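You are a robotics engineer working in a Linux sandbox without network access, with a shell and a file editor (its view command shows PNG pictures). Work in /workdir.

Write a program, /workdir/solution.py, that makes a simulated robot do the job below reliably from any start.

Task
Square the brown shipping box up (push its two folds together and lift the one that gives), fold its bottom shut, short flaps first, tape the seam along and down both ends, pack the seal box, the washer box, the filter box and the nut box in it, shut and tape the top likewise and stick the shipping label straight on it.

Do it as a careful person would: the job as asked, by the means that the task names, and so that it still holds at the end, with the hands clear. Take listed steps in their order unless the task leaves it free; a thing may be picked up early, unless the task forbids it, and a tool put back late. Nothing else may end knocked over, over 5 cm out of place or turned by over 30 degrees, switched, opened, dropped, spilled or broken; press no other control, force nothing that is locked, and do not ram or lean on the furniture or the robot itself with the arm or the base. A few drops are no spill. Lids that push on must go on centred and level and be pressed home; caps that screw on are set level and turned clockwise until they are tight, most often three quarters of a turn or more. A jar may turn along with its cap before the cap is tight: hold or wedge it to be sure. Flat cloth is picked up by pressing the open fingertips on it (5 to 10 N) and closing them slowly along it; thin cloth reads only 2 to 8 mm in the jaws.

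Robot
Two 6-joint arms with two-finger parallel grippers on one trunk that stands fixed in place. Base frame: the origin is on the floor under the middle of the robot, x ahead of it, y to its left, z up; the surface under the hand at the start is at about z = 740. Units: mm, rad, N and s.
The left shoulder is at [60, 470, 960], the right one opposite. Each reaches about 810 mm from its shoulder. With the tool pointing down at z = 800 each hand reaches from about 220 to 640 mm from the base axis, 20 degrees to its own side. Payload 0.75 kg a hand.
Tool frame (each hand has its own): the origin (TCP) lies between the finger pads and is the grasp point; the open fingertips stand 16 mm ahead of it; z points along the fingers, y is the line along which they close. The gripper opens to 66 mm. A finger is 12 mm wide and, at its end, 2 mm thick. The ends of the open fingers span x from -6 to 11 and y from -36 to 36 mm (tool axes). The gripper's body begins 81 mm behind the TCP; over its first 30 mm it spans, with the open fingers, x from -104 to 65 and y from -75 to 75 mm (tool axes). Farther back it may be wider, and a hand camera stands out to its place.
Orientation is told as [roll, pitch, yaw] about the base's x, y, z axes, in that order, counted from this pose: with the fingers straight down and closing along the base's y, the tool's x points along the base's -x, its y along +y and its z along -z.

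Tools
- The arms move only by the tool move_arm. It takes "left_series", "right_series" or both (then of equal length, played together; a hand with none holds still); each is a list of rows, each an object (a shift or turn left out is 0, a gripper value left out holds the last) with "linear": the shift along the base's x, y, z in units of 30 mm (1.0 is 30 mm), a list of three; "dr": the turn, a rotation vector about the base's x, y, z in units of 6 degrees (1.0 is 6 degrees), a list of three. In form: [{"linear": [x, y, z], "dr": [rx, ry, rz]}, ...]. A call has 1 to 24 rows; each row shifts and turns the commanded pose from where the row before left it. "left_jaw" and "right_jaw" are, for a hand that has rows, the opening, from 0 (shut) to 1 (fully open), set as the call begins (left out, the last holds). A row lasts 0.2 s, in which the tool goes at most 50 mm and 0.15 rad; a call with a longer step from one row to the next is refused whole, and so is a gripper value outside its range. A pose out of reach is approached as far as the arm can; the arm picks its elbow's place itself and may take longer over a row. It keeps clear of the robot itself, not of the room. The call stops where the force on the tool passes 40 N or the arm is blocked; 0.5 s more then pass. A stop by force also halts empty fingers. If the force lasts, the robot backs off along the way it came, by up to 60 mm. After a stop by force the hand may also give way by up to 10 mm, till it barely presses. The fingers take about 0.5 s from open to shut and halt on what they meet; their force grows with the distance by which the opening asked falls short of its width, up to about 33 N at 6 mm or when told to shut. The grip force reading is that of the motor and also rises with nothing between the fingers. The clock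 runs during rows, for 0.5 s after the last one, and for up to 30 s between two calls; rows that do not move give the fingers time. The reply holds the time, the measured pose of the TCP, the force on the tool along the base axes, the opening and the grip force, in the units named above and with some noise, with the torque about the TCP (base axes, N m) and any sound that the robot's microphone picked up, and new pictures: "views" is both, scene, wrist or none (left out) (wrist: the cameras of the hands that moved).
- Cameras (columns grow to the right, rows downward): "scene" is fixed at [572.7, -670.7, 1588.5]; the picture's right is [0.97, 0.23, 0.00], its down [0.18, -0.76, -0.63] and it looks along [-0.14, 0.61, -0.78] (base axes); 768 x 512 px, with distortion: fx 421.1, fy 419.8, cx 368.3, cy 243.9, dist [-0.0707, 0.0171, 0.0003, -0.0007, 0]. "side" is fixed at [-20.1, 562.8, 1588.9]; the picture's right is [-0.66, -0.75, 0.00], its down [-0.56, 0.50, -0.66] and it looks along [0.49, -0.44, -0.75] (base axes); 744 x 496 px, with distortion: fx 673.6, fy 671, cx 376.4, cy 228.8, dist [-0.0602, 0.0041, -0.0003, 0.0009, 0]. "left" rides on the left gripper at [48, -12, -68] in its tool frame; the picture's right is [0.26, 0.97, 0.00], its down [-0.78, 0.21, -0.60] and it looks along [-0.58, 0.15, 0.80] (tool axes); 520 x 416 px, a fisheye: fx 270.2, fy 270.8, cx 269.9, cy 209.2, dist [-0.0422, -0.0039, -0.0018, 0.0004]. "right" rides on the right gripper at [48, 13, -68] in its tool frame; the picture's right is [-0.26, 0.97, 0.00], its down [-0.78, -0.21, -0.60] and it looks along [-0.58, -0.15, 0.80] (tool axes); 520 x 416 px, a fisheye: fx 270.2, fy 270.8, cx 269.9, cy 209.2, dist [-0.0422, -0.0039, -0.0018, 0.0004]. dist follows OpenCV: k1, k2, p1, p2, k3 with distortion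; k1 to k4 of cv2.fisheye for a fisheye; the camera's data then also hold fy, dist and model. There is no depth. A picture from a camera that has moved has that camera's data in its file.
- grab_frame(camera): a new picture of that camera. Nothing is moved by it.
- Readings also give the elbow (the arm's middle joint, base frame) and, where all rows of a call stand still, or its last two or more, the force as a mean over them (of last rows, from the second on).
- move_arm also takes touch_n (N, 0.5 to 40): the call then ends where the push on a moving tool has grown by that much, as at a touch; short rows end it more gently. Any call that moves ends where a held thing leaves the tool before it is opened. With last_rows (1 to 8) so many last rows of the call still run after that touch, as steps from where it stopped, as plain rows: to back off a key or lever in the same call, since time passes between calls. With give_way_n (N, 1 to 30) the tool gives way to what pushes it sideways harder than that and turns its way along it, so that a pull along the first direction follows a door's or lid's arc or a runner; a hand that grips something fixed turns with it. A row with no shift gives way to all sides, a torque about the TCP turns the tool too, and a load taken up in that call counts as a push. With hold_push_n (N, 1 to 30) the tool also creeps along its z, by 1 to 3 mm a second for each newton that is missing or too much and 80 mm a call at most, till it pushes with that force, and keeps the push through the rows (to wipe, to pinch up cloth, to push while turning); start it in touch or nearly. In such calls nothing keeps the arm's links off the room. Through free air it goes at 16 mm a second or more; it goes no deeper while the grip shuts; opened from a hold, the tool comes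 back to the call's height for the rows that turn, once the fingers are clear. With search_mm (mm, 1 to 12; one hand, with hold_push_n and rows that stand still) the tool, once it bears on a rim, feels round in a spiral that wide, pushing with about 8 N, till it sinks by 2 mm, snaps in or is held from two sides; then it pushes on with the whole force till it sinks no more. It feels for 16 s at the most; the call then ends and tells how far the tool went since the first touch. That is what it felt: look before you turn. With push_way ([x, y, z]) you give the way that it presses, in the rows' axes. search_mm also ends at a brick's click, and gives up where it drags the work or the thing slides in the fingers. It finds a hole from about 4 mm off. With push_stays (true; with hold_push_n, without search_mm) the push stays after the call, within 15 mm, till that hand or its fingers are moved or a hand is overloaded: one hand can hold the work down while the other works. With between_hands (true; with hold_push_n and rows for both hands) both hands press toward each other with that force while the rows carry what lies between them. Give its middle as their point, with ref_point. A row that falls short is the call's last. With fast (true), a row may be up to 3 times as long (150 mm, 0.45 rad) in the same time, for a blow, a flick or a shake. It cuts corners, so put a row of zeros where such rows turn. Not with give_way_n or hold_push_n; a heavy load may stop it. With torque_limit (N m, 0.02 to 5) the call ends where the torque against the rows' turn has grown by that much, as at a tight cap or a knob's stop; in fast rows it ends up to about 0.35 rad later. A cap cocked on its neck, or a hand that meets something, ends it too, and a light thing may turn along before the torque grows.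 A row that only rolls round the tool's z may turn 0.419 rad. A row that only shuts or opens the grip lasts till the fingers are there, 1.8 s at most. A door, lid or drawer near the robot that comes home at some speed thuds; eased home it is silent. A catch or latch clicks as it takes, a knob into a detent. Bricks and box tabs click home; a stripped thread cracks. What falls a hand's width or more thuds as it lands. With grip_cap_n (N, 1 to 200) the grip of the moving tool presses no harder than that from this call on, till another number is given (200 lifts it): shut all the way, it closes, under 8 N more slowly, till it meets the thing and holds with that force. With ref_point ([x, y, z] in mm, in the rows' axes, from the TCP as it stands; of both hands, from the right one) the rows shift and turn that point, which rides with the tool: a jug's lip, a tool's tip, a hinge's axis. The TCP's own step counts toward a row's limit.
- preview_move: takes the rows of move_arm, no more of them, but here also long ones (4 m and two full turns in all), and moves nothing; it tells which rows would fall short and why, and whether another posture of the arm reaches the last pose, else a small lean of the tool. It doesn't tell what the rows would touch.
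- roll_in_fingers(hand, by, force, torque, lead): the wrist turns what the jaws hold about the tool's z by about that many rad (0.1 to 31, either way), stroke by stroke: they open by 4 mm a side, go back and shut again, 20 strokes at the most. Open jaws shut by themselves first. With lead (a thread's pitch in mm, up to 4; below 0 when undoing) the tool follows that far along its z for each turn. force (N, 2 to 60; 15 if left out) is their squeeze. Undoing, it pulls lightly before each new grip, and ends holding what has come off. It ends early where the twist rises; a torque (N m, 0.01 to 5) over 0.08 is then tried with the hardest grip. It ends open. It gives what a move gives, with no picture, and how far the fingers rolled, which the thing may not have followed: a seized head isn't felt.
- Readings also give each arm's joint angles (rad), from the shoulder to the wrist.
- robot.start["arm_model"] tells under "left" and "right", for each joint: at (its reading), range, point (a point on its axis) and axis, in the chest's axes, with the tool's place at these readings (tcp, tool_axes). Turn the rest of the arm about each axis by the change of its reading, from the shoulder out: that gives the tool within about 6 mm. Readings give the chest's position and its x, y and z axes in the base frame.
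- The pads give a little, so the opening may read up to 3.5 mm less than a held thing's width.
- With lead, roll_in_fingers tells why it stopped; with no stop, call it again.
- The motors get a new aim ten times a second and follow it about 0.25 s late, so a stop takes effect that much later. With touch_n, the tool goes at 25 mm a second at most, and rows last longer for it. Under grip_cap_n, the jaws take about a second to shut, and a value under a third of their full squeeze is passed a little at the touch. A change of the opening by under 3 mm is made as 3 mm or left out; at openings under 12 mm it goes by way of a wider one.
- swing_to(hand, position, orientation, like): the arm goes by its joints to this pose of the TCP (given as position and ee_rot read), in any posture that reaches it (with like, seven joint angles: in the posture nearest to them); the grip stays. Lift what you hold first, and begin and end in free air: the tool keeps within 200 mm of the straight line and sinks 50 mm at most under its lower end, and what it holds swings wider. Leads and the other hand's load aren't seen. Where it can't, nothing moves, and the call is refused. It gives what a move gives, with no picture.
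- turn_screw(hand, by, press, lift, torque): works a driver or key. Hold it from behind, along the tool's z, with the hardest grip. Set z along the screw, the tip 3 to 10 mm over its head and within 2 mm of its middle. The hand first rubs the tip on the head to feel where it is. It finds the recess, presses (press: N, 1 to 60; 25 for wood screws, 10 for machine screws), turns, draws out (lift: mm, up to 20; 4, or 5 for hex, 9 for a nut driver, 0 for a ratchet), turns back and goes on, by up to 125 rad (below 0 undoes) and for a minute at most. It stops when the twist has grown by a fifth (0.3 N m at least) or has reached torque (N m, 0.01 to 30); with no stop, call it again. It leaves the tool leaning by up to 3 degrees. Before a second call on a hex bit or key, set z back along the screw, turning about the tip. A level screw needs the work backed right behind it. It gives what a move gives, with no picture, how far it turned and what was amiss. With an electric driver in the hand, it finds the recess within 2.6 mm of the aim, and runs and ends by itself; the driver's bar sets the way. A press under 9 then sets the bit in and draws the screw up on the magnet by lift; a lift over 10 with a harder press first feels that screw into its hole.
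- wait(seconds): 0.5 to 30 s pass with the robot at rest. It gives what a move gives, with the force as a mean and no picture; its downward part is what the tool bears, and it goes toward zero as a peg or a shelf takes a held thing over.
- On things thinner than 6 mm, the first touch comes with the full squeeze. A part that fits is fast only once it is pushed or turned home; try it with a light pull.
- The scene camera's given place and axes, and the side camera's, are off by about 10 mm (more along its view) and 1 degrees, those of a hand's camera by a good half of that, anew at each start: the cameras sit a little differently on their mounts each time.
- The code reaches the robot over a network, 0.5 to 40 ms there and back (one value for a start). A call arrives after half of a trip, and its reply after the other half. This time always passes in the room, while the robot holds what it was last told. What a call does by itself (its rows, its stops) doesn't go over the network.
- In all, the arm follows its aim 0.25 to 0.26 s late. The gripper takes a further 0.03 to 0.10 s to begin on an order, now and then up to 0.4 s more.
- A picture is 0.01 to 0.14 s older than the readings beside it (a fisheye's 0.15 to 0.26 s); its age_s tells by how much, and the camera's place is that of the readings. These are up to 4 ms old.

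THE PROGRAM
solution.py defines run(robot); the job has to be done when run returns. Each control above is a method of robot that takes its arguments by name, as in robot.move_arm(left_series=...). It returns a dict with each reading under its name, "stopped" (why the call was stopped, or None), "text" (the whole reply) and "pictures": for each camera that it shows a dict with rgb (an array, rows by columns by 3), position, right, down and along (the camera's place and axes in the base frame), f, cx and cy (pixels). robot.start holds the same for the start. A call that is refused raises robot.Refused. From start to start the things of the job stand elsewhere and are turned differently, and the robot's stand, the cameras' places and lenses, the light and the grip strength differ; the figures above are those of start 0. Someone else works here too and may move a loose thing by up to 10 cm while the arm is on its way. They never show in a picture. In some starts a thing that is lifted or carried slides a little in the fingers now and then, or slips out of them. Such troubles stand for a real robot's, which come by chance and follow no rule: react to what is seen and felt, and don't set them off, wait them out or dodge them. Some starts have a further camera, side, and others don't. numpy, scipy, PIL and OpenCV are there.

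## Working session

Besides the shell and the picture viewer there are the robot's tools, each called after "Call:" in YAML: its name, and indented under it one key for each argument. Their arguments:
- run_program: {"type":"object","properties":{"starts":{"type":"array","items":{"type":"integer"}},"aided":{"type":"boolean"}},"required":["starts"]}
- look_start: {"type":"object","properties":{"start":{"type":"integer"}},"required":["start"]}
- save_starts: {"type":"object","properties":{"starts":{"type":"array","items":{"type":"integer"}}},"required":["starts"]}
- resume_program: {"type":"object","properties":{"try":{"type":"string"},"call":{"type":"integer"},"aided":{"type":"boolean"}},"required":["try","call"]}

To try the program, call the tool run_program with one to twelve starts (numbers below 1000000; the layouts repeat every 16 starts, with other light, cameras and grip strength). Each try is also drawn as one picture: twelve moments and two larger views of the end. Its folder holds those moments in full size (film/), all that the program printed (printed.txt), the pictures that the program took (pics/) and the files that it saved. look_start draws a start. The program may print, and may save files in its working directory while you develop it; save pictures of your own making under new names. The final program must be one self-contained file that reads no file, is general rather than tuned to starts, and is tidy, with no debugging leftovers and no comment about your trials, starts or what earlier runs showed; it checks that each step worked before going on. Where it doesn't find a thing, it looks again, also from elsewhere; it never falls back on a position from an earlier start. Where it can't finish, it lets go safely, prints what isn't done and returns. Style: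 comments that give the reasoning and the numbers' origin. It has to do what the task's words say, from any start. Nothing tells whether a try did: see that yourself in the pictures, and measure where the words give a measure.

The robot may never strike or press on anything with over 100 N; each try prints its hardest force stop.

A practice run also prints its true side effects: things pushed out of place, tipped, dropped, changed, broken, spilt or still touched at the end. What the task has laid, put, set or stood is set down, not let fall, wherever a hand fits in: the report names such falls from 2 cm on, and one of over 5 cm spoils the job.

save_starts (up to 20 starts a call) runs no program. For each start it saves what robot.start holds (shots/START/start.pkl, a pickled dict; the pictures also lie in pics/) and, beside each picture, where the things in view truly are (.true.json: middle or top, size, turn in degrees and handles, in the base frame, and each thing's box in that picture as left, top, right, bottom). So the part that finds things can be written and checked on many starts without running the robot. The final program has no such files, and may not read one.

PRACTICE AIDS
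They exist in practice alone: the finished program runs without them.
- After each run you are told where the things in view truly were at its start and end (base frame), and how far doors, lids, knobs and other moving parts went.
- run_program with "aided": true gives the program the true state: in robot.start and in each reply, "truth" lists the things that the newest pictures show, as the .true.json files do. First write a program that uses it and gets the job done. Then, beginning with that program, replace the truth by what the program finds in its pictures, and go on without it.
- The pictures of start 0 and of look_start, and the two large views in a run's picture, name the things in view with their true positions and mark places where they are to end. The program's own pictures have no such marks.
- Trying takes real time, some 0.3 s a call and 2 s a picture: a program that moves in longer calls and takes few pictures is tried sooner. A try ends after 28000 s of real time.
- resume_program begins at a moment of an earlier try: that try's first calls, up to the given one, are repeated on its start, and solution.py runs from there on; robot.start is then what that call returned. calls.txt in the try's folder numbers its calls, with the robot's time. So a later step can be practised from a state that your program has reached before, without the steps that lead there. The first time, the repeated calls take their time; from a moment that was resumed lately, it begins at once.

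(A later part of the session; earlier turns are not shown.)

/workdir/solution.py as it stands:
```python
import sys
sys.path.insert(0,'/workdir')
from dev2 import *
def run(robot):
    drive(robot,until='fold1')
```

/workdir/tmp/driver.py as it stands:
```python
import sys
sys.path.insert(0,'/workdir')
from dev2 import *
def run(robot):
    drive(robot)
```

```bash
cd /workdir && cat src/closing.py src/taping.py
```

```text
from squaring import *

LONG_HINGE, SHORT_HINGE = vec(0, 76.75, -1.75), vec(111.75, 0, -5.75)
# The long flaps are worked a little off the middle, towards the left arm, which has less reach to spare.
ALONG = -20.0


def hinge_of(out):
    return out * (abs(out[0]) * SHORT_HINGE[0] + abs(out[1]) * LONG_HINGE[1]) + Z * (SHORT_HINGE[2] if out[0] else LONG_HINGE[2])


def flap_axes(out, angle):
    """Direction from hinge to edge, and outer normal, of a flap folded inward by `angle` (axes of the top)."""
    a = np.radians(angle)
    return np.cos(a) * Z - np.sin(a) * out, np.cos(a) * out + np.sin(a) * Z


def short_pose(hand, angle):
    """Shut fingertips on the outer face of the short flap on that hand's side. Both hands lean 15 degrees towards the
    right shoulder, which lifts the bulky end of the camera mount over the upright long flaps and spares the right arm's
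    reach; the tips go 24 mm the other way, so that the grippers' racks pass between the long flaps."""
    if hand == 'left':
        R = turn(X, 15) @ hand_axes(0, np.interp(angle, [90, 150], [66, 82]), -90)
    else:
        R = turn(X, np.interp(angle, [20, 60], [25, 15])) @ hand_axes(180, np.interp(angle, [90, 150], [82, 86]), 90)
    out = -SIDE[hand] * X
    up, normal = flap_axes(out, angle)
    radius = np.interp(angle, [0, 50], [58, 46])
    return touching(hinge_of(out) + radius * up + BOARD / 2 * normal + 24 * Y, normal, R)


def long_pose(hand, angle):
    """Shut fingertips on the outer face of the long flap on that hand's side."""
    out = SIDE[hand] * Y
    R = hand_axes(5, 61) if hand == 'left' else hand_axes(95, 56)
    up, normal = flap_axes(out, angle)
    radius = np.interp(angle, [30, 90], [62, 48])
    return touching(hinge_of(out) + ALONG * X + radius * up + BOARD / 2 * normal, normal, R)


def pinch_pose(hand, angle):
    """The hand astride the long flap on its side."""
    dip = np.interp(angle, [-25, -10], [55, 68]) if hand == 'left' else 85
    upright = Pose([ALONG - 3, SIDE[hand] * 76.75, 50], hand_axes(0, dip))
    return upright.turned(turn(X, SIDE[hand] * angle), hinge_of(SIDE[hand] * Y))


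def back_stop(gap):
    return touching(vec(ALONG, -HALF_W - gap, -16), -Y, hand_axes(90, 57))


def crease_force(angle, rest, full):
    """A crease is elastic over the first 45 degrees and then yields at about the same moment."""
    return full * np.clip((angle - rest) / 35, 0, 1)


def above(top, pose):
    """The pose lifted until the fingertips clear the upright flaps."""
    return pose.shifted(max(0, top.p[2] + 115 - pose.p[2]) * Z)


def fold_short_flaps(job):
    """A crease keeps two thirds of a fold that is held for some seconds, so 152 degrees leave the flaps level."""
    rig, top, rests = job.rig, job.box.top, {'left': job.box.left, 'right': job.box.right}
    start = {h: top @ short_pose(h, rests[h] - 16) for h in HANDS}
    rig.travel(**{h: above(top, p) for h, p in start.items()}, jaws={h: 0 for h in HANDS})
    rig.reach(**{h: p.shifted(35 * Z) for h, p in start.items()})
    rig.reach(**start, step=12)
    angles = {h: np.r_[np.linspace(rests[h] - 4, 152, 14), 152, 152] for h in HANDS}
    paths = {h: [top @ short_pose(h, a) for a in angles[h]] for h in HANDS}
    forces = {h: [-top.R @ flap_axes(-SIDE[h] * X, a)[1] * crease_force(a, rests[h], 7) for a in angles[h]] for h in HANDS}
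    rig.push(paths, forces, limit=15)
    rig.note('deep')
    rig.wait(6)
    rig.move(**{h: [top @ short_pose(h, 120), top @ short_pose(h, 90), above(top, top @ short_pose(h, 90))]
                for h in HANDS}, step=15)


def pinch_flap(rig, hand, top, angle):
    pose = top @ pinch_pose(hand, angle)
    clear = pose.shifted(55 * top.R @ flap_axes(SIDE[hand] * Y, angle)[0])
    rig.travel(**{hand: above(top, clear)}, jaws={hand: 44})
    rig.reach(**{hand: clear})
    rig.reach(**{hand: pose}, step=15)
    rig.move(jaws={hand: 0}, rest=3, grip_cap_n=200)
    if rig.width(hand) < 1:
        raise Snag('the flap is not between the fingers')


def leave_flap(rig, hand, top, angle):
    rig.move(jaws={hand: 40}, rest=2)
    rig.anchor(hand)
    clear = rig.aim[hand].shifted(55 * top.R @ flap_axes(SIDE[hand] * Y, angle)[0])
    rig.move(**{hand: [clear, above(top, clear)]}, step=20)


def off_spot(box, spot, distance, angle):
    return any(np.greater(apart(box.top, level([*spot, box.top.p[2]], SPOT_YAW)), (distance, angle)))


def drag_box(job, spot):
    """By the far flap, or by the near one if the box stands out of the left hand's reach."""
    rig, box = job.rig, job.box
    goal = level([*spot, box.top.p[2]], SPOT_YAW)
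    near = joints_for('left', (box.top @ pinch_pose('left', box.far)).shifted(55 * Z))[1] > 0
    hand, other, angle = ('left', 'right', box.far) if near else ('right', 'left', box.near)
    park(rig, other)
    pinch_flap(rig, hand, box.top, angle)
    rig.reach(**{hand: goal @ pinch_pose(hand, angle)}, step=10)
    leave_flap(rig, hand, goal, angle)
    box.top = goal


def drag_to_spot(job):
    drag_box(job, job.spot)


def fold_near_flap(job):
    """The left hand holds the far flap. It gives by a centimetre, and the box with it, so the right hand follows."""
    rig, top, rest = job.rig, job.box.top, job.box.near
    pinch_flap(rig, 'left', top, job.box.far)
    hold, across = rig.pose('left'), top.R[:, 1]
    start = top @ long_pose('right', rest - 14)
    beside = start.shifted(-across * np.interp(rest, [-30, 0], [30, 5]))
    rig.travel(right=above(top, beside), jaws={'right': 0})
    rig.reach(right=[beside, start], step=20)
    angle, shift = rest - 8, 0.0
    for _ in range(16):
        to = min(90, angle + 15)
        force = -top.R @ flap_axes(-Y, to)[1] * crease_force(to, rest, 9)
        rig.move(right=rig.loaded('right', (top @ long_pose('right', to)).shifted(shift * across), (force, TIP)),
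                 left=rig.loaded('left', hold, (-across * (force @ across), np.zeros(3))), step=8)
        shift = (rig.pose('left').p - hold.p) @ across
        _, y, z = top.inv() @ (rig.pose('right') @ TIP) - hinge_of(-Y) - shift * Y
        angle = np.degrees(np.arctan2(y, z) + np.arcsin(min(1, 6 / np.hypot(y, z))))
        if to == 90:
            break
    rig.note('near down')
    rig.wait(2)
    rig.move(right=[(top @ long_pose('right', a)).shifted(shift * across) for a in (70, 45, 20)]
             + [(top @ back_stop(30)).shifted(70 * Z)], left=hold, step=15)
    leave_flap(rig, 'left', top, job.box.far)


def fold_far_flap(job):
    """The right hand, which is stiff that way, backs the near wall."""
    rig, top, rest = job.rig, job.box.top, job.box.far
    start = top @ long_pose('left', rest - 16)
    beside = start.shifted(top.R[:, 1] * np.interp(rest, [-30, 0], [25, 5]))
    rig.travel(left=above(top, beside), right=above(top, top @ back_stop(25)), jaws={'left': 0, 'right': 60})
    rig.reach(left=[beside, start], right=[(top @ back_stop(25)).shifted(30 * Z), top @ back_stop(15)], step=20)
    rig.move(right=top @ back_stop(-3), step=6)
    angles = np.r_[np.arange(rest - 4, 85, 11), 90, 90, 90]
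    rig.push({'left': [top @ long_pose('left', a) for a in angles]},
             {'left': [-top.R @ flap_axes(Y, a)[1] * crease_force(a, rest, 8) for a in angles]}, limit=15, every=1)
    rig.note('far down')
    rig.wait(2)
    rig.move(left=[top @ long_pose('left', a) for a in (75, 55, 35)] + [(top @ long_pose('left', 25)).shifted(40 * Z)], step=15)
    rig.move(right=(top @ back_stop(50)).shifted(70 * Z))


def fold_flaps(job):
    """Short flaps first. The long ones spring back to about 50 degrees, from where one hand can press both down."""
    for _ in range(12):
        box = job.box
        expected = box.flaps.copy()
        if off_spot(box, job.spot, 14, 5) and max(box.near, box.far) < 20:
            step = drag_to_spot
        elif min(box.left, box.right) < 78 and max(box.near, box.far) < 20:
            step, expected[:2] = fold_short_flaps, 90
        elif box.near < 38:
            step, expected[2] = fold_near_flap, 50
        elif box.far < 38:
            step, expected[3] = fold_far_flap, 50
        else:
            return
        job.rig.note('-- ' + step.__name__, '')
        try:
            step(job)
        except Snag:
            withdraw(job.rig, box.top.p[2] + 115)
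        see_box(job, expected)
    raise Trouble('the flaps could not be folded')
from closing import *

# The gun's axes: origin in the roller's middle, x away from the handle, y towards the roll, z along the axles.
GUN_GRIP = Pose([-190, 33.5, -3], tool_axes(heading(0, 52), -Y))
SHUT, SPRUNG = [90, 90, 90, 90], [90, 90, 52, 52]


def gun_at(x, z, tilt, y=0.0):
    """The gun in the top's axes with its roller across the seam; at tilt 0 the handle stands straight up."""
    forward = heading(0, 90 - tilt)
    return Pose([x, y, z], np.column_stack([forward, np.cross(-Y, forward), -Y]))


def hover(top, x, y=0.0):
    """The gun upright and so high that its roller clears the label feeder as it swings to or from its mat."""
    return top @ gun_at(x, TABLE + 235 - top.p[2], 0, y)


def straddle(z, x=-82.0):
    """Open fingertips on both long flaps, astride the seam at the left end."""
    return tip_pose(vec(x, 0, z + 2.7), hand_axes(0, 63), TIP)


def side_hold(z):
    """Shut fingertips on the far flap, clear of the tape's track."""
    return tip_pose(vec(-75, 60, z), hand_axes(-60, 48, -90), TIP)


def hold_flaps(job):
    """Presses both long flaps shut and measures the box again, as the press may shift it."""
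    rig, box = job.rig, job.box
    rig.travel(left=box.top @ straddle(95), jaws={'left': 66})
    rig.reach(left=box.top @ straddle(58))
    for z, force in ((25, 6), (0, 12)):
        rig.move(left=rig.loaded('left', box.top @ straddle(z), (-force * Z, TIP)), step=6)
    rig.note('held')
    see_box(job, SHUT, hands=['right'])


def gun_way(gun, grip):
    """From high up to just above the grip. Straight ahead of the shoulder the wrist would pass through its
    stretched posture on the way down, so for a gun that lies there the way begins farther left."""
    aside = max(0, -375 - gun.p[1]) * Y
    return [(gun @ grip).shifted(shift) for shift in (aside + 150 * Z, aside + 55 * Z, 55 * Z)]


def holds_gun(rig):
    return 15 < rig.width('right') < 28


def grasp_gun(job):
    rig, way = job.rig, gun_way(job.gun, GUN_GRIP)
    rig.travel(right=way[0])
    rig.reach(right=way[1:], step=20)
    fit, gun = fit_gun(rig.look('right'), job.gun)
    rig.seen('the tape gun', None, fit)
    if fit.quality < 0.45 or apart(gun, job.gun)[0] > 15:
        raise Snag('the tape gun is not where it was')
    job.gun, grip = gun, gun @ GUN_GRIP
    rig.reach(right=grip.shifted(35 * Z), jaws={'right': 55})
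    rig.reach(right=grip, step=10)
    rig.move(jaws={'right': 0}, rest=4, grip_cap_n=200)
    job.home = job.home or gun
    rig.move(right=way[-1], step=12)
    if not holds_gun(rig):
        raise Snag('the tape gun is not between the fingers')
    rig.move(right=way[1::-1], step=20)


def leave_gun(job):
    rig = job.rig
    rig.anchor('right')
    rig.move(jaws={'right': 50}, rest=3)
    rig.move(right=gun_way(job.gun, GUN_GRIP)[::-1], step=20)


def take_gun(job):
    for _ in range(5):
        job.gun = see_gun(job.rig, job.gun, 300)
        try:
            return grasp_gun(job)
        except Snag:
            if holds_gun(job.rig):
                return
            leave_gun(job)
    raise Trouble('the tape gun could not be taken')


def see_grip(rig, grip, hands):
    """The gun's weight turns it between the pads, so its place in the hand is measured."""
    views = rig.look(*hands)
    handle = rig.pose('right') @ grip.inv() @ Pose(GUN_GRIP.p)
    parts = [(p - GUN_GRIP.p, yaw, half) for p, yaw, half in GUN + [TAPE_RUN]]
    fit = locate(views, [view.warm() for view in views], rigid(parts, handle),
                 [[0, 0, 0, 0, droop, 0] for droop in (0, -6, 6, -12)], [5, 1, 5, 2, 8, 1.5], np.zeros(6), enough=0.8)
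    rig.seen('the grip', views, fit)
    return Pose(GUN_GRIP.p) @ adjusted(handle, fit.x).inv() @ rig.pose('right') if fit.found >= 15 else grip


def roll(rig, top, grip, points, step=6):
    for point in points:
        # With the tape stuck on, a stop by force must not end the stroke.
        with suppress(Snag):
            rig.move(right=top @ gun_at(*point) @ grip, step=step)
        if not holds_gun(rig):
            raise Snag('the tape gun has left the fingers')
        rig.gunlog(top, grip)


def lay_tape(job, grip):
    rig, top = job.rig, job.box.top
    rig.reach(right=top @ gun_at(148, -57, 0) @ grip)
    roll(rig, top, grip, [(110, -57, 0), (78, -57, 0), (78, -35, 0, -3), (90, -15, 0, -4), (100, 8, 0, -4), (98, 14, 5, -4),
                          (85, -6, 10, -6), (40, -6, 15, -8), (-10, -6, 20, -8)])
    rig.move(left=top @ straddle(25, -95), step=8)
    rig.anchor('left')
    rig.move(left=top @ side_hold(30), jaws={'left': 0})
    rig.reach(left=top @ side_hold(15))
    rig.move(left=rig.loaded('left', top @ side_hold(0), (-9 * Z, TIP)), step=6)
    roll(rig, top, grip, [(-50, -8, 25, -8), (-95, -8, 35, -8), (-125, -6, 45, -8), (-147, 2, 53, -6), (-147, -10, 53, -5),
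                          (-115, -10, 53, -5), (-96, -10, 53, -5), (-96, -45, 53, -5), (-96, -62, 53, -5), (-150, -62, 45, -5)])
    roll(rig, top, grip, [(-160, -20, 35), (-160, 30, 30), (-160, 75, 25)], step=15)
    rig.move(right=top @ gun_at(-60, 75, 10, -60) @ grip, left=(top @ side_hold(80)).shifted(top.R @ vec(-20, 40, 0)), step=20)


def return_gun(job, grip):
    """From anywhere at the height of `hover` back to where the gun was first taken."""
    rig, job.gun = job.rig, job.home
    rig.travel(right=gun_way(job.gun, grip)[0])
    grip = see_grip(rig, grip, ['right'])
    rig.reach(right=gun_way(job.gun, grip)[1:], step=20)
    rig.reach(right=(job.gun @ grip).shifted(2 * Z), step=8)
    leave_gun(job)


def stow_gun(job):
    """Sees to it that the gun lies in its place, whatever has become of it."""
    rig = job.rig
    for _ in range(4):
        try:
            if holds_gun(rig):
                rig.rise(TABLE + 235, 'right')
                return_gun(job, GUN_GRIP)
            job.gun = see_gun(rig, job.gun, 300)
            distance, angle = apart(job.gun, job.home or job.gun)
            if distance < 30 and angle < 12:
                job.home = None
                return
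            take_gun(job)
        except Snag:
            rig.anchor('right')
    raise Trouble('the tape gun could not be put back')


def tape_track(view, stations, across):
    """For each station, how far beside it the tape's middle runs; nan where there is no tape. The tape is 48 mm wide
    and more orange than the board on both sides of it."""
    offsets = np.arange(-66, 67, 2.0)
    tint = sample(view.red - view.blue, view.project(stations[:, None] + offsets[:, None] * across))
    middles = np.arange(-30, 31, 2.0)
    away = offsets[:, None] - middles
    band, left, right = (part / part.sum(0) for part in (np.abs(away) < 23, np.abs(away + 31) < 6, np.abs(away - 31) < 6))
    contrast = tint @ band - np.maximum(tint @ left, tint @ right)
    return np.where(contrast.max(1) > 0.1, middles[contrast.argmax(1)], np.nan)


def taped(views, top, stations):
    """For each station on the seam's line, whether a picture shows tape that laps it by 8 mm a side."""
    return np.any([np.abs(tape_track(view, top @ stations, top.R[:, 1])) <= 16 for view in views], 0)


SEAM = np.arange(-100, 101, 20.0)[:, None] * X


def tape_missing(job):
    """The number of places without tape, of eleven on the seam and five on the upper 42 mm of each end."""
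    rig, top = job.rig, see_box(job, SHUT, SPRUNG).top
    views = rig.views
    rig.travel(left=vantage('left', top @ vec(-HALF_L, 0, -30), 240, -32, 64), right=top @ Pose([185, -30, 90], hand_axes(120, 64)))
    found = [taped(views + rig.look(*HANDS), top, SEAM)]
    for hand, view in zip(HANDS, rig.views):
        found.append(taped([view], top, -SIDE[hand] * HALF_L * X - np.arange(14, 43, 7.0)[:, None] * Z))
    rig.note('tape', *[''.join('#' if v else '-' for v in f) for f in found])
    return int(np.sum(~np.concatenate(found)))


def run_tape(job):
    rig = job.rig
    hold_flaps(job)
    take_gun(job)
    rig.travel(right=[hover(job.box.top, 160) @ GUN_GRIP, job.box.top @ gun_at(160, -20, 0) @ GUN_GRIP])
    grip = see_grip(rig, GUN_GRIP, HANDS)
    rig.griplog(grip)
    rig.anchor('right')
    lay_tape(job, grip)
    rig.travel(right=hover(job.box.top, 140, -100) @ grip)
    return_gun(job, grip)


def tape_seam(job):
    """A strip that has run off the seam or broken off is gone over with another."""
    for allowed in (0, 0, 2, 2):
        try:
            run_tape(job)
        except Snag:
            job.rig.anchor(*HANDS)
        stow_gun(job)
        if tape_missing(job) <= allowed:
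            return
    raise Trouble('the tape does not cover the seam and its ends')
```

```bash
cd /workdir && cat src/turning.py src/goods.py src/packing.py src/labelling.py
```

```text
from taping import *

PACKING_SPOT = vec(385, 25)
# By the panels' areas the centre of weight lies 11 mm from the middle, towards the open end. Held there, the box turns
# with the fingertips; a centimetre off, its weight would swing it round.
PIVOT = 12.0
# The pivot's height over the table with the box on its flaps, on its end and on its bottom.
PIVOT_HEIGHTS = (127 - PIVOT, HALF_L, HALF_H + PIVOT)


def resting_box(corner):
    """Values: x and y of the pivot, yaw, and the number of quarter turns made from bottom up."""
    body = box_slabs(vec(corner), np.full((1, 4), 90.0), np.zeros((1, 4)))
    body.p = body.p + PIVOT * Z
    return lambda v: body.moved(np.column_stack([v[:, :2], TABLE + np.interp(v[:, 3], range(3), PIVOT_HEIGHTS)]),
                                turns(Z, v[:, 2]) @ turns(-Y, 90 * v[:, 3]))


def pivot_pose(hand, quarters, gap=0.0):
    """Shut fingertips on a long wall, rolled with the box (level axes at the pivot). The hands lean just enough to
    keep the grippers above the table and the small boxes; leaning more, the tips lose their hold."""
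    if hand == 'left':
        R = hand_axes(-84, 26 + quarters, 130 + 95 * quarters)
    else:
        R = hand_axes(102, 12.5 + quarters, 252 - 93 * quarters)
    return tip_pose(SIDE[hand] * (HALF_W + 1 + gap) * Y, R, TIP)


def quarter_turn(rig, state, goal):
    """Both hands pinch the box between their fingertips, lift it, roll it a quarter turn and set it down. One pinch
    does not last through half a turn."""
    done = round(state[3])
    start, end = (level([*v[:2], TABLE + PIVOT_HEIGHTS[round(v[3])]], v[2]) for v in (state, goal))
    trim = {h: np.zeros(3) for h in HANDS}

    def on_the_way(share):
        # The corners sweep 161 mm round the pivot at the open end and 131 mm at the other, and pass 2 cm over the table.
        height = np.interp(4 * share, range(5), ((150, 178, 178, 165, 130), (135, 150, 150, 135, 95))[done])
        return Pose([*start.towards(end, share).p[:2], TABLE + height], start.towards(end, min(1, 2 * share)).R), done + share

    def carry(frames, step):
        frame, quarters = frames[-1]
        across = frame.R[:, 1]
        rig.move(**{h: [rig.loaded(h, f @ pivot_pose(h, q), (-SIDE[h] * 11 * across, TIP)).shifted(trim[h]) for f, q in frames]
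                    for h in HANDS}, step=step)
        lag = {h: frame @ pivot_pose(h, quarters) @ TIP - rig.pose(h) @ TIP for h in HANDS}
        rig.note('s %.2f' % quarters, frame.R.T @ lag['left'], frame.R.T @ lag['right'], rig.rolled(frame))
        if (lag['left'] - lag['right']) @ across > 15:
            raise Snag('the box is not between the fingertips')
        for h in HANDS:
            trim[h] += 0.6 * (lag[h] + across * ((sum(lag.values()) / 2 - lag[h]) @ across))

    rig.travel(left=(start @ pivot_pose('left', done, 50)).shifted(120 * Z),
               right=(start @ pivot_pose('right', done, 60)).shifted(170 * Z), jaws={h: 0 for h in HANDS})
    rig.move(**{h: (start @ pivot_pose(h, done, 30)).shifted(10 * Z) for h in HANDS})
    rig.reach(**{h: start @ pivot_pose(h, done, 6) for h in HANDS}, within=2)
    carry([(start, done)], 6)
    for first, last in ((0, 0), (0, 0.5), (0.5, 0.75), (0.75, 1)):
        carry([on_the_way(s) for s in np.linspace(first, last, 5)[1:]], 12)
    carry([(end, done + 1)], 6)
    rig.move(**{h: (end @ pivot_pose(h, done + 1, 20)).shifted(10 * Z) for h in HANDS}, step=6)
    rig.move(**{h: (end @ pivot_pose(h, done + 1, 50)).shifted(70 * Z) for h in HANDS})


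def see_turned(rig, corner, guesses):
    """Either way up the box has the same outline; the tape tells which side is on top."""
    def examine(views):
        return locate(views, [view.cardboard() for view in views], resting_box(corner), guesses, [25, 25, 8, 0], [130, 130, 35, 0])

    rig.rise(TABLE + 2 * HALF_L + 50, *HANDS)
    state = sight(rig, HANDS, vec(*guesses[0][:2], TABLE + 150), examine, 'the box').x
    if state[3] != 1:
        state[3] = 0 if taped(rig.views, level([*state[:2], TABLE + 127 + HALF_H], state[2]), SEAM).mean() > 0.5 else 2
    return state


def turn_over(job):
    rig, box = job.rig, job.box
    state = vec(*box.top.p[:2], azimuth_of(box.top.R[:, 0]), 0)
    # On its end the box stands 15 mm nearer, which keeps its flaps off the instruction board.
    goals = vec(*(job.spot + PACKING_SPOT) / 2 - [15, 0], SPOT_YAW, 1), vec(*PACKING_SPOT, SPOT_YAW, 2)
    for _ in range(6):
        goal = goals[round(state[3])]
        try:
            quarter_turn(rig, state, goal)
        except Snag:
            withdraw(rig, TABLE + 2 * HALF_L + 50)
        state = see_turned(rig, box.corner, [goal, state])
        if state[3] == 2:
            job.box = Box(level([*state[:2], TABLE + 2 * HALF_H], state[2]), 180 - box.corner, np.zeros(4), 90)
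            return
    raise Trouble('the box could not be turned over')


def inner_pose(hand, angle):
    """Shut fingertips on the inner face of the long flap on that hand's side."""
    out = SIDE[hand] * Y
    up, normal = flap_axes(out, angle)
    R = hand_axes(-3, 58) if hand == 'left' else hand_axes(92, 62)
    return touching(hinge_of(out) + 58 * up - BOARD / 2 * normal, -normal, R)


def splay_flaps(job):
    """Both long flaps are pushed outward at once, so the box stays where it is. From 80 degrees they return to 45."""
    rig, top, rests = job.rig, job.box.top, {'left': job.box.far, 'right': job.box.near}
    start = {h: top @ inner_pose(h, min(rests[h], 0) + 12) for h in HANDS}
    rig.travel(**{h: above(top, p).shifted(SIDE[h] * 20 * top.R[:, 1]) for h, p in start.items()}, jaws={h: 0 for h in HANDS})
    rig.reach(**{h: p.shifted(40 * Z) for h, p in start.items()})
    rig.reach(**start, step=10)
    rig.move(**{h: [rig.loaded(h, top @ inner_pose(h, a), (top.R @ flap_axes(SIDE[h] * Y, a)[1]
                                                         * crease_force(5 - a, -rests[h], 8), TIP))
                    for a in np.linspace(min(rests[h], 0) + 5, -80, 12)] for h in HANDS}, step=8)
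    rig.note('splayed')
    rig.wait(2)
    rig.move(**{h: [top @ inner_pose(h, a) for a in (-70, -50, -30)] + [(top @ inner_pose(h, -10)).shifted(60 * Z)]
                for h in HANDS}, step=12)


def open_wide(job):
    """The left hand only gets down into the box if that stands near it, with the long flaps spread."""
    for _ in range(6):
        astray = off_spot(job.box, PACKING_SPOT, 25, 8)
        if not astray and max(job.box.near, job.box.far) < -32:
            return
        try:
            if astray:
                drag_box(job, PACKING_SPOT)
            else:
                splay_flaps(job)
        except Snag:
            withdraw(job.rig, job.box.top.p[2] + 115)
        see_box(job, job.box.flaps if astray else [0, 0, -45, -45])
    raise Trouble('the box could not be made ready for packing')
from turning import *

# Length, width and height (mm) of the small boxes, and the hue of the coloured half of their faces.
ITEMS = {'seal': (75, 56, 36), 'washer': (80, 50, 40), 'filter': (70, 45, 34), 'nut': (80, 52, 38)}
HUES = {'seal': vec(0.75, -0.9), 'washer': vec(-0.8, 0.7), 'filter': vec(-0.75, -0.45), 'nut': vec(1.2, -0.15)}
# Logarithms of red, green and blue of the top's coloured half, white letters included, over those of its white half.
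TINTS = {'seal': vec(0, -0.37, -0.77), 'washer': vec(-0.51, -0.33, -0.09), 'filter': vec(-0.62, -0.26, -0.48),
         'nut': vec(-0.15, -0.77, -0.8)}
ORDER_BOARD = TABLE + 6
LABEL_HALF, FEEDER = vec(57, 38, 0.2), TABLE + 81


class Sighting:
    """A thing with a level, oblong top, as one picture shows it: the middle of the top, with x along it."""

    def __init__(self, view, paint, half, score, pose, rise):
        body = rigid([((0, 0, -half[2]), 0, half)], pose)
        fit = Fit([view], [paint], body, np.zeros(6), [8, 8, rise, 0, 0, 8], reaches=(10, 6, 4, 3), spacing=4)
        self.pose, self.half = adjusted(pose, fit.x), half
        self.score, self.fit, self.found, self.x = score, fit, fit.found, np.r_[self.pose.p, azimuth_of(self.pose.R[:, 0])]
        # Print, blur and shaded sides leave about two thirds of the match and of the outline.
        self.quality = min(score / 0.6, fit.quality / 0.7, 1)


def fit_item(view, name, centre, reach, size):
    """The item's top is half white and half coloured. Whatever the light, the two halves keep their ratio."""
    def rate(coloured, plain, around):
        error = np.log((coloured[..., :3] + 6) / (plain[..., :3] + 6)) - TINTS[name]
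        alike = np.exp(-error.var(-1) / 0.1 ** 2 - error.mean(-1) ** 2 / 0.35 ** 2)
        return alike * ramp(coloured[..., 4], 0, 0.1) * plain[..., 3] * (1 - around[..., 3])

    own, white, half = view.coloured(HUES[name]), view.white(), vec(*size) / 2
    parts = lambda u, v: inside(u, v) & (v > 0), lambda u, v: inside(u, v) & (v < 0), lambda u, v: border(u, v) & (v < 0)
    score, pose = best_match(view, centre, reach, half[:2], np.dstack([view.image, white, own]), parts, rate, range(0, 360, 10))
    return Sighting(view, np.maximum(own, white), half, score, pose, 3)


def fit_label(view, centre, reach, yaws):
    white = view.white()
    score, pose = best_match(view, centre, reach, LABEL_HALF[:2], white, (inside, border), lambda on, off: on * (1 - off), yaws)
    return Sighting(view, white, LABEL_HALF, score, pose, 1)
from goods import *

FLOOR = -98.5
# Places in the box: x, y, height of the underside over the floor, azimuth and lean. They leave the ends free, where
# the short flaps have to dip in, and the nut box lies across two others.
SLOTS = {'seal': (23, -32, 0, -90, -6), 'washer': (0, 41, 0, 0, 15), 'filter': (-34, -32, 3, -90, 6), 'nut': (0, -28, 36, -90, 0)}
# The hand in the axes of an item, whose origin is the middle of its top.
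ITEM_GRIP = tip_pose(vec(0, 0, -13), hand_axes(0, 76), TIP)


def slot_pose(name):
    x, y, lift, azimuth, lean = SLOTS[name]
    _, width, height = ITEMS[name]
    flat = level([x, y, FLOOR + lift + height + 2], azimuth)
    lean *= np.sign(flat.R[:, 0] @ (X + Y))
    return flat @ Pose().turned(turn(X, lean), vec(0, -np.sign(lean) * width / 2, -height))


def pick_pose(item):
    """Of the two ways round and a few leans, the grip that is most upright and well within reach."""
    def cost(pose, lean):
        q, spare = joints_for('left', pose.shifted(60 * Z))
        return abs(lean) + 2 * max(0, 15 - spare) + 3 * abs(q[5])

    options = [(item @ Pose(R=turn(Z, way) @ turn(X, lean)) @ ITEM_GRIP, lean)
               for way in (0, 180) for lean in (0, 5, -5, 10, -10, 15, -15)]
    return min(options, key=lambda option: cost(*option))[0]


def over_flaps(pose):
    return within_reach('left', Pose([*pose.p[:2], TABLE + 235], pose.R), 5)


def find_item(rig, name):
    centre = vec(490, 380, ORDER_BOARD + ITEMS[name][2])
    return sight(rig, ['left'], centre, lambda views: fit_item(views[0], name, centre, 300, ITEMS[name]),
                 'the %s box' % name, 380, 86).pose


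def holds_item(rig, name):
    return abs(rig.width('left') - ITEMS[name][1]) < 7 and rig.reply['left_grip_force'] > 5


def pick_item(rig, name):
    """Returns the hand's pose at the grip."""
    item = find_item(rig, name)
    rig.travel(left=over_flaps(pick_pose(item)))
    for _ in range(3):
        rig.reach(left=pick_pose(item).shifted(60 * Z))
        seen = fit_item(rig.look('left')[0], name, item.p, 110, ITEMS[name])
        rig.seen('the %s box' % name, None, seen)
        if seen.quality < 0.7:
            break
        moved, item = np.linalg.norm(seen.pose.p - item.p), seen.pose
        if moved < 15:
            grip = pick_pose(item)
            rig.reach(left=grip.shifted(25 * Z), within=1.5)
            rig.reach(left=grip, step=8)
            rig.move(jaws={'left': 0}, rest=4, grip_cap_n=14)
            rig.note('holds', rig.width('left'), rig.reply['left_grip_force'])
            if holds_item(rig, name):
                return grip
            break
    raise Snag('the %s box is not in the fingers' % name)


def set_down(rig, grip):
    rig.move(left=rig.aim['left'].shifted(50 * Z), step=15)
    rig.travel(left=[over_flaps(rig.aim['left']), over_flaps(grip)])
    rig.reach(left=grip.shifted(55 * Z), step=20)
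    rig.reach(left=grip, step=8, within=2)
    rig.note('in')
    rig.move(jaws={'left': rig.width('left') + 8}, rest=3)
    rig.move(left=[grip @ Pose(-25 * Z), over_flaps(grip @ Pose(-25 * Z))], step=25, grip_cap_n=200)


def move_item(job, name):
    """An item that cannot be got into its place goes back to where it was, so that it is never let fall."""
    rig, top = job.rig, job.box.top
    grip = pick_item(rig, name)
    try:
        if apart(see_box(job, hands=['right']).top, top)[0] > 12:
            raise Snag('the box has been moved')
        set_down(rig, top @ slot_pose(name) @ ITEM_GRIP)
    except Snag:
        if not holds_item(rig, name):
            raise
        set_down(rig, grip)


def in_box(views, top, name):
    """The area (mm2) of the item's colour that shows through the box's opening, at the height of the item's top."""
    x, y = np.meshgrid(np.arange(-105, 106, 2.0), np.arange(-70, 71, 2.0))
    points = np.stack([x, y, np.full_like(x, slot_pose(name).p[2])], -1)
    areas = []
    for view in views:
        eye = top.inv() @ view.pose.p
        rim = points + (eye - points) * points[..., 2:] / (points[..., 2:] - eye[2])
        through = inside(rim[..., 0] / INNER_L, rim[..., 1] / INNER_W)
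        areas.append(4 * (sample(view.coloured(HUES[name]), view.project(top @ points)) * through).sum())
    return max(areas)


def pack_item(job, name):
    rig = job.rig
    for _ in range(4):
        open_wide(job)
        try:
            move_item(job, name)
        except Snag:
            withdraw(rig, TABLE + 235)
        top = see_box(job).top
        rig.travel(left=vantage('left', top @ slot_pose(name).p, 300, -40, 92))
        area = in_box(rig.look(*HANDS), top, name)
        rig.note('area', area)
        rig.packed(top)
        if area > 400:
            return
    raise Trouble('the %s box could not be packed' % name)


def pack(job):
    for name in ITEMS:
        pack_item(job, name)
from packing import *

# The label's axes: origin in its middle, x along it and away from the end that overhangs the feeder.
# One finger goes under that end's right corner and one over it.
LABEL_GRIP = tip_pose(vec(-46, -26, 0), turn(Y, 22) @ hand_axes(55, 0, 90), (2, 0, 11))
LABEL_Y = -33.0


def push_out(job):
    """The hand that lays the label reaches back over the robot's platform unless the box stands 395 mm out."""
    rig, top = job.rig, job.box.top
    way = (400 - top.p[0]) / top.R[0, 1]
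    if way > 12:
        top = top @ Pose(-ALONG * X)
        rig.travel(right=(top @ back_stop(25)).shifted(70 * Z), jaws={'right': 60})
        rig.reach(right=top @ back_stop(15))
        rig.move(right=top @ back_stop(-way), step=8)
        rig.move(right=(top @ back_stop(25 - way)).shifted(70 * Z))
        job.box.top = job.box.top @ Pose(way * Y)
    see_box(job)


def take_label(job):
    rig, centre = job.rig, job.gun @ vec(-100, -85, 0)
    centre[2] = FEEDER
    label = sight(rig, ['right'], centre, lambda views: fit_label(views[0], centre, 160, range(-40, 41, 8)),
                  'the label', 230, 88).pose
    grip = (label @ LABEL_GRIP).shifted(4 * Z)
    ready = grip @ Pose(-45 * Z)
    rig.travel(right=ready.shifted(90 * Z), jaws={'right': 30})
    rig.reach(right=ready)
    view, = rig.look('right')
    again = Sighting(view, view.white(), LABEL_HALF, 1, label, 1)
    rig.seen('the label', None, again)
    if again.quality < 0.7 or apart(again.pose, label)[0] > 9:
        raise Snag('the label is not where it was')
    rig.reach(right=grip, step=10)
    rig.move(jaws={'right': 0}, rest=4, grip_cap_n=200)
    rig.move(right=[grip.shifted(45 * Z), grip.shifted(vec(-20, 0, 130))], step=12)


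def hanging_label(held):
    """The label as six strips that droop like a beam. Values: shift and turn of the held end, slope of the free one."""
    def shape(v):
        slope = 22 + (v[:, 6:] - 22) * (1 - (1 - np.arange(6) / 5) ** 3)
        R = turns(Y, slope.ravel()).reshape(-1, 6, 3, 3)
        along = R[..., 0] * LABEL_HALF[0] / 3
        return placed(Slabs(np.cumsum(along, 1) - along / 2, R, [LABEL_HALF / [6, 1, 1]] * 6), held, v)
    return shape


def label_askew(rig):
    """The label sags and turns between the pads. Returns the angle by which its free end hangs to the side."""
    views = rig.look('left')
    held = rig.pose('right') @ LABEL_GRIP.inv() @ Pose([-LABEL_HALF[0], 0, 4])
    fit = locate(views, [views[0].white()], hanging_label(held), [[0, 0, 0, -6, 0, yaw, 42] for yaw in (0, 12, -12)],
                 [6, 6, 3, 5, 4, 10, 10], [15, 15, 0, 0, 0, 25, 0], enough=0.7, spacing=4)
    rig.seen('the label held', views, fit)
    if fit.found < 25:
        raise Snag('the label is not between the fingers')
    first, *_, last = held.inv() @ hanging_label(held)(fit.x[None]).p[0]
    return np.degrees(np.arcsin((last - first)[1] / (LABEL_HALF[0] * 5 / 3)))


def lay_label(job):
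    """The free end touches first and sticks; the hand then comes down and back, so that the label lies out flat."""
    rig, top = job.rig, job.box.top @ Pose(LABEL_Y * Y)

    def at(x, z, y=0):
        return top @ Pose([x, y, z]) @ LABEL_GRIP

    rig.travel(right=at(14, 105), left=vantage('left', top @ vec(0, 0, 70), 230, -40, 88))
    rig.reach(right=at(14, 105))
    askew = label_askew(rig)
    rig.note('askew', askew)
    rig.packed(top)
    top = top @ Pose().turned(turn(Z, -askew), vec(*LABEL_GRIP.p[:2], 0))
    rig.reach(right=at(14, 80))
    rig.reach(right=at(13, 50), step=6)
    rig.reach(right=at(2, 20), step=6)
    rig.move(jaws={'right': 12}, rest=3)
    rig.move(right=at(-3, 25, -30), step=6)
    rig.move(right=at(2, 80, -90), step=12)


def label_on_box(job):
    """The label's pose, if it lies on the box's top."""
    rig, top = job.rig, see_box(job).top
    rig.travel(left=vantage('left', top.p, 280, -40, 92))
    seen = fit_label(rig.look('left')[0], top.p, 70, azimuth_of(top.R[:, 0]) + np.arange(-40, 41, 8))
    rig.seen('the label', None, seen)
    rig.packed(top)
    return level([*seen.pose.p[:2], top.p[2]], azimuth_of(seen.pose.R[:, 0])) if seen.quality > 0.7 else None


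def press_label(job, label):
    """Dabs the label down from its middle outward; wiping could shift it before the glue holds."""
    rig, R = job.rig, hand_axes(90, 66)
    park(rig, 'left')
    rig.travel(right=label @ touching(40 * Z, Z, R, 20), jaws={'right': 20})
    for x in (0, 40, -40):
        for y in (0, 27, -27):
            dab = label @ touching(vec(x, y, 0), Z, R, 20)
            rig.move(right=dab.shifted(14 * Z), step=15)
            with suppress(Snag):
                rig.move(right=rig.loaded('right', dab, (-5 * Z, TIP)), step=8)
            rig.note('dab', (label.inv() @ (rig.pose('right') @ TIP))[2], rig.force('right')[2])
            rig.move(right=dab.shifted(14 * Z), step=15)


def stick_label(job):
    for _ in range(4):
        try:
            push_out(job)
            take_label(job)
            lay_label(job)
        except Snag:
            withdraw(job.rig, job.box.top.p[2] + 115)
        label = label_on_box(job)
        if label:
            break
    else:
        raise Trouble('the label could not be laid on the box')
    press_label(job, label)
    label = label_on_box(job)
    if not label or apart(label, job.box.top)[1] > 7:
        raise Trouble('the label does not lie straight on the box')
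```

```bash
cd /workdir && cp tmp/driver.py solution.py
```

```text
(no output)
```

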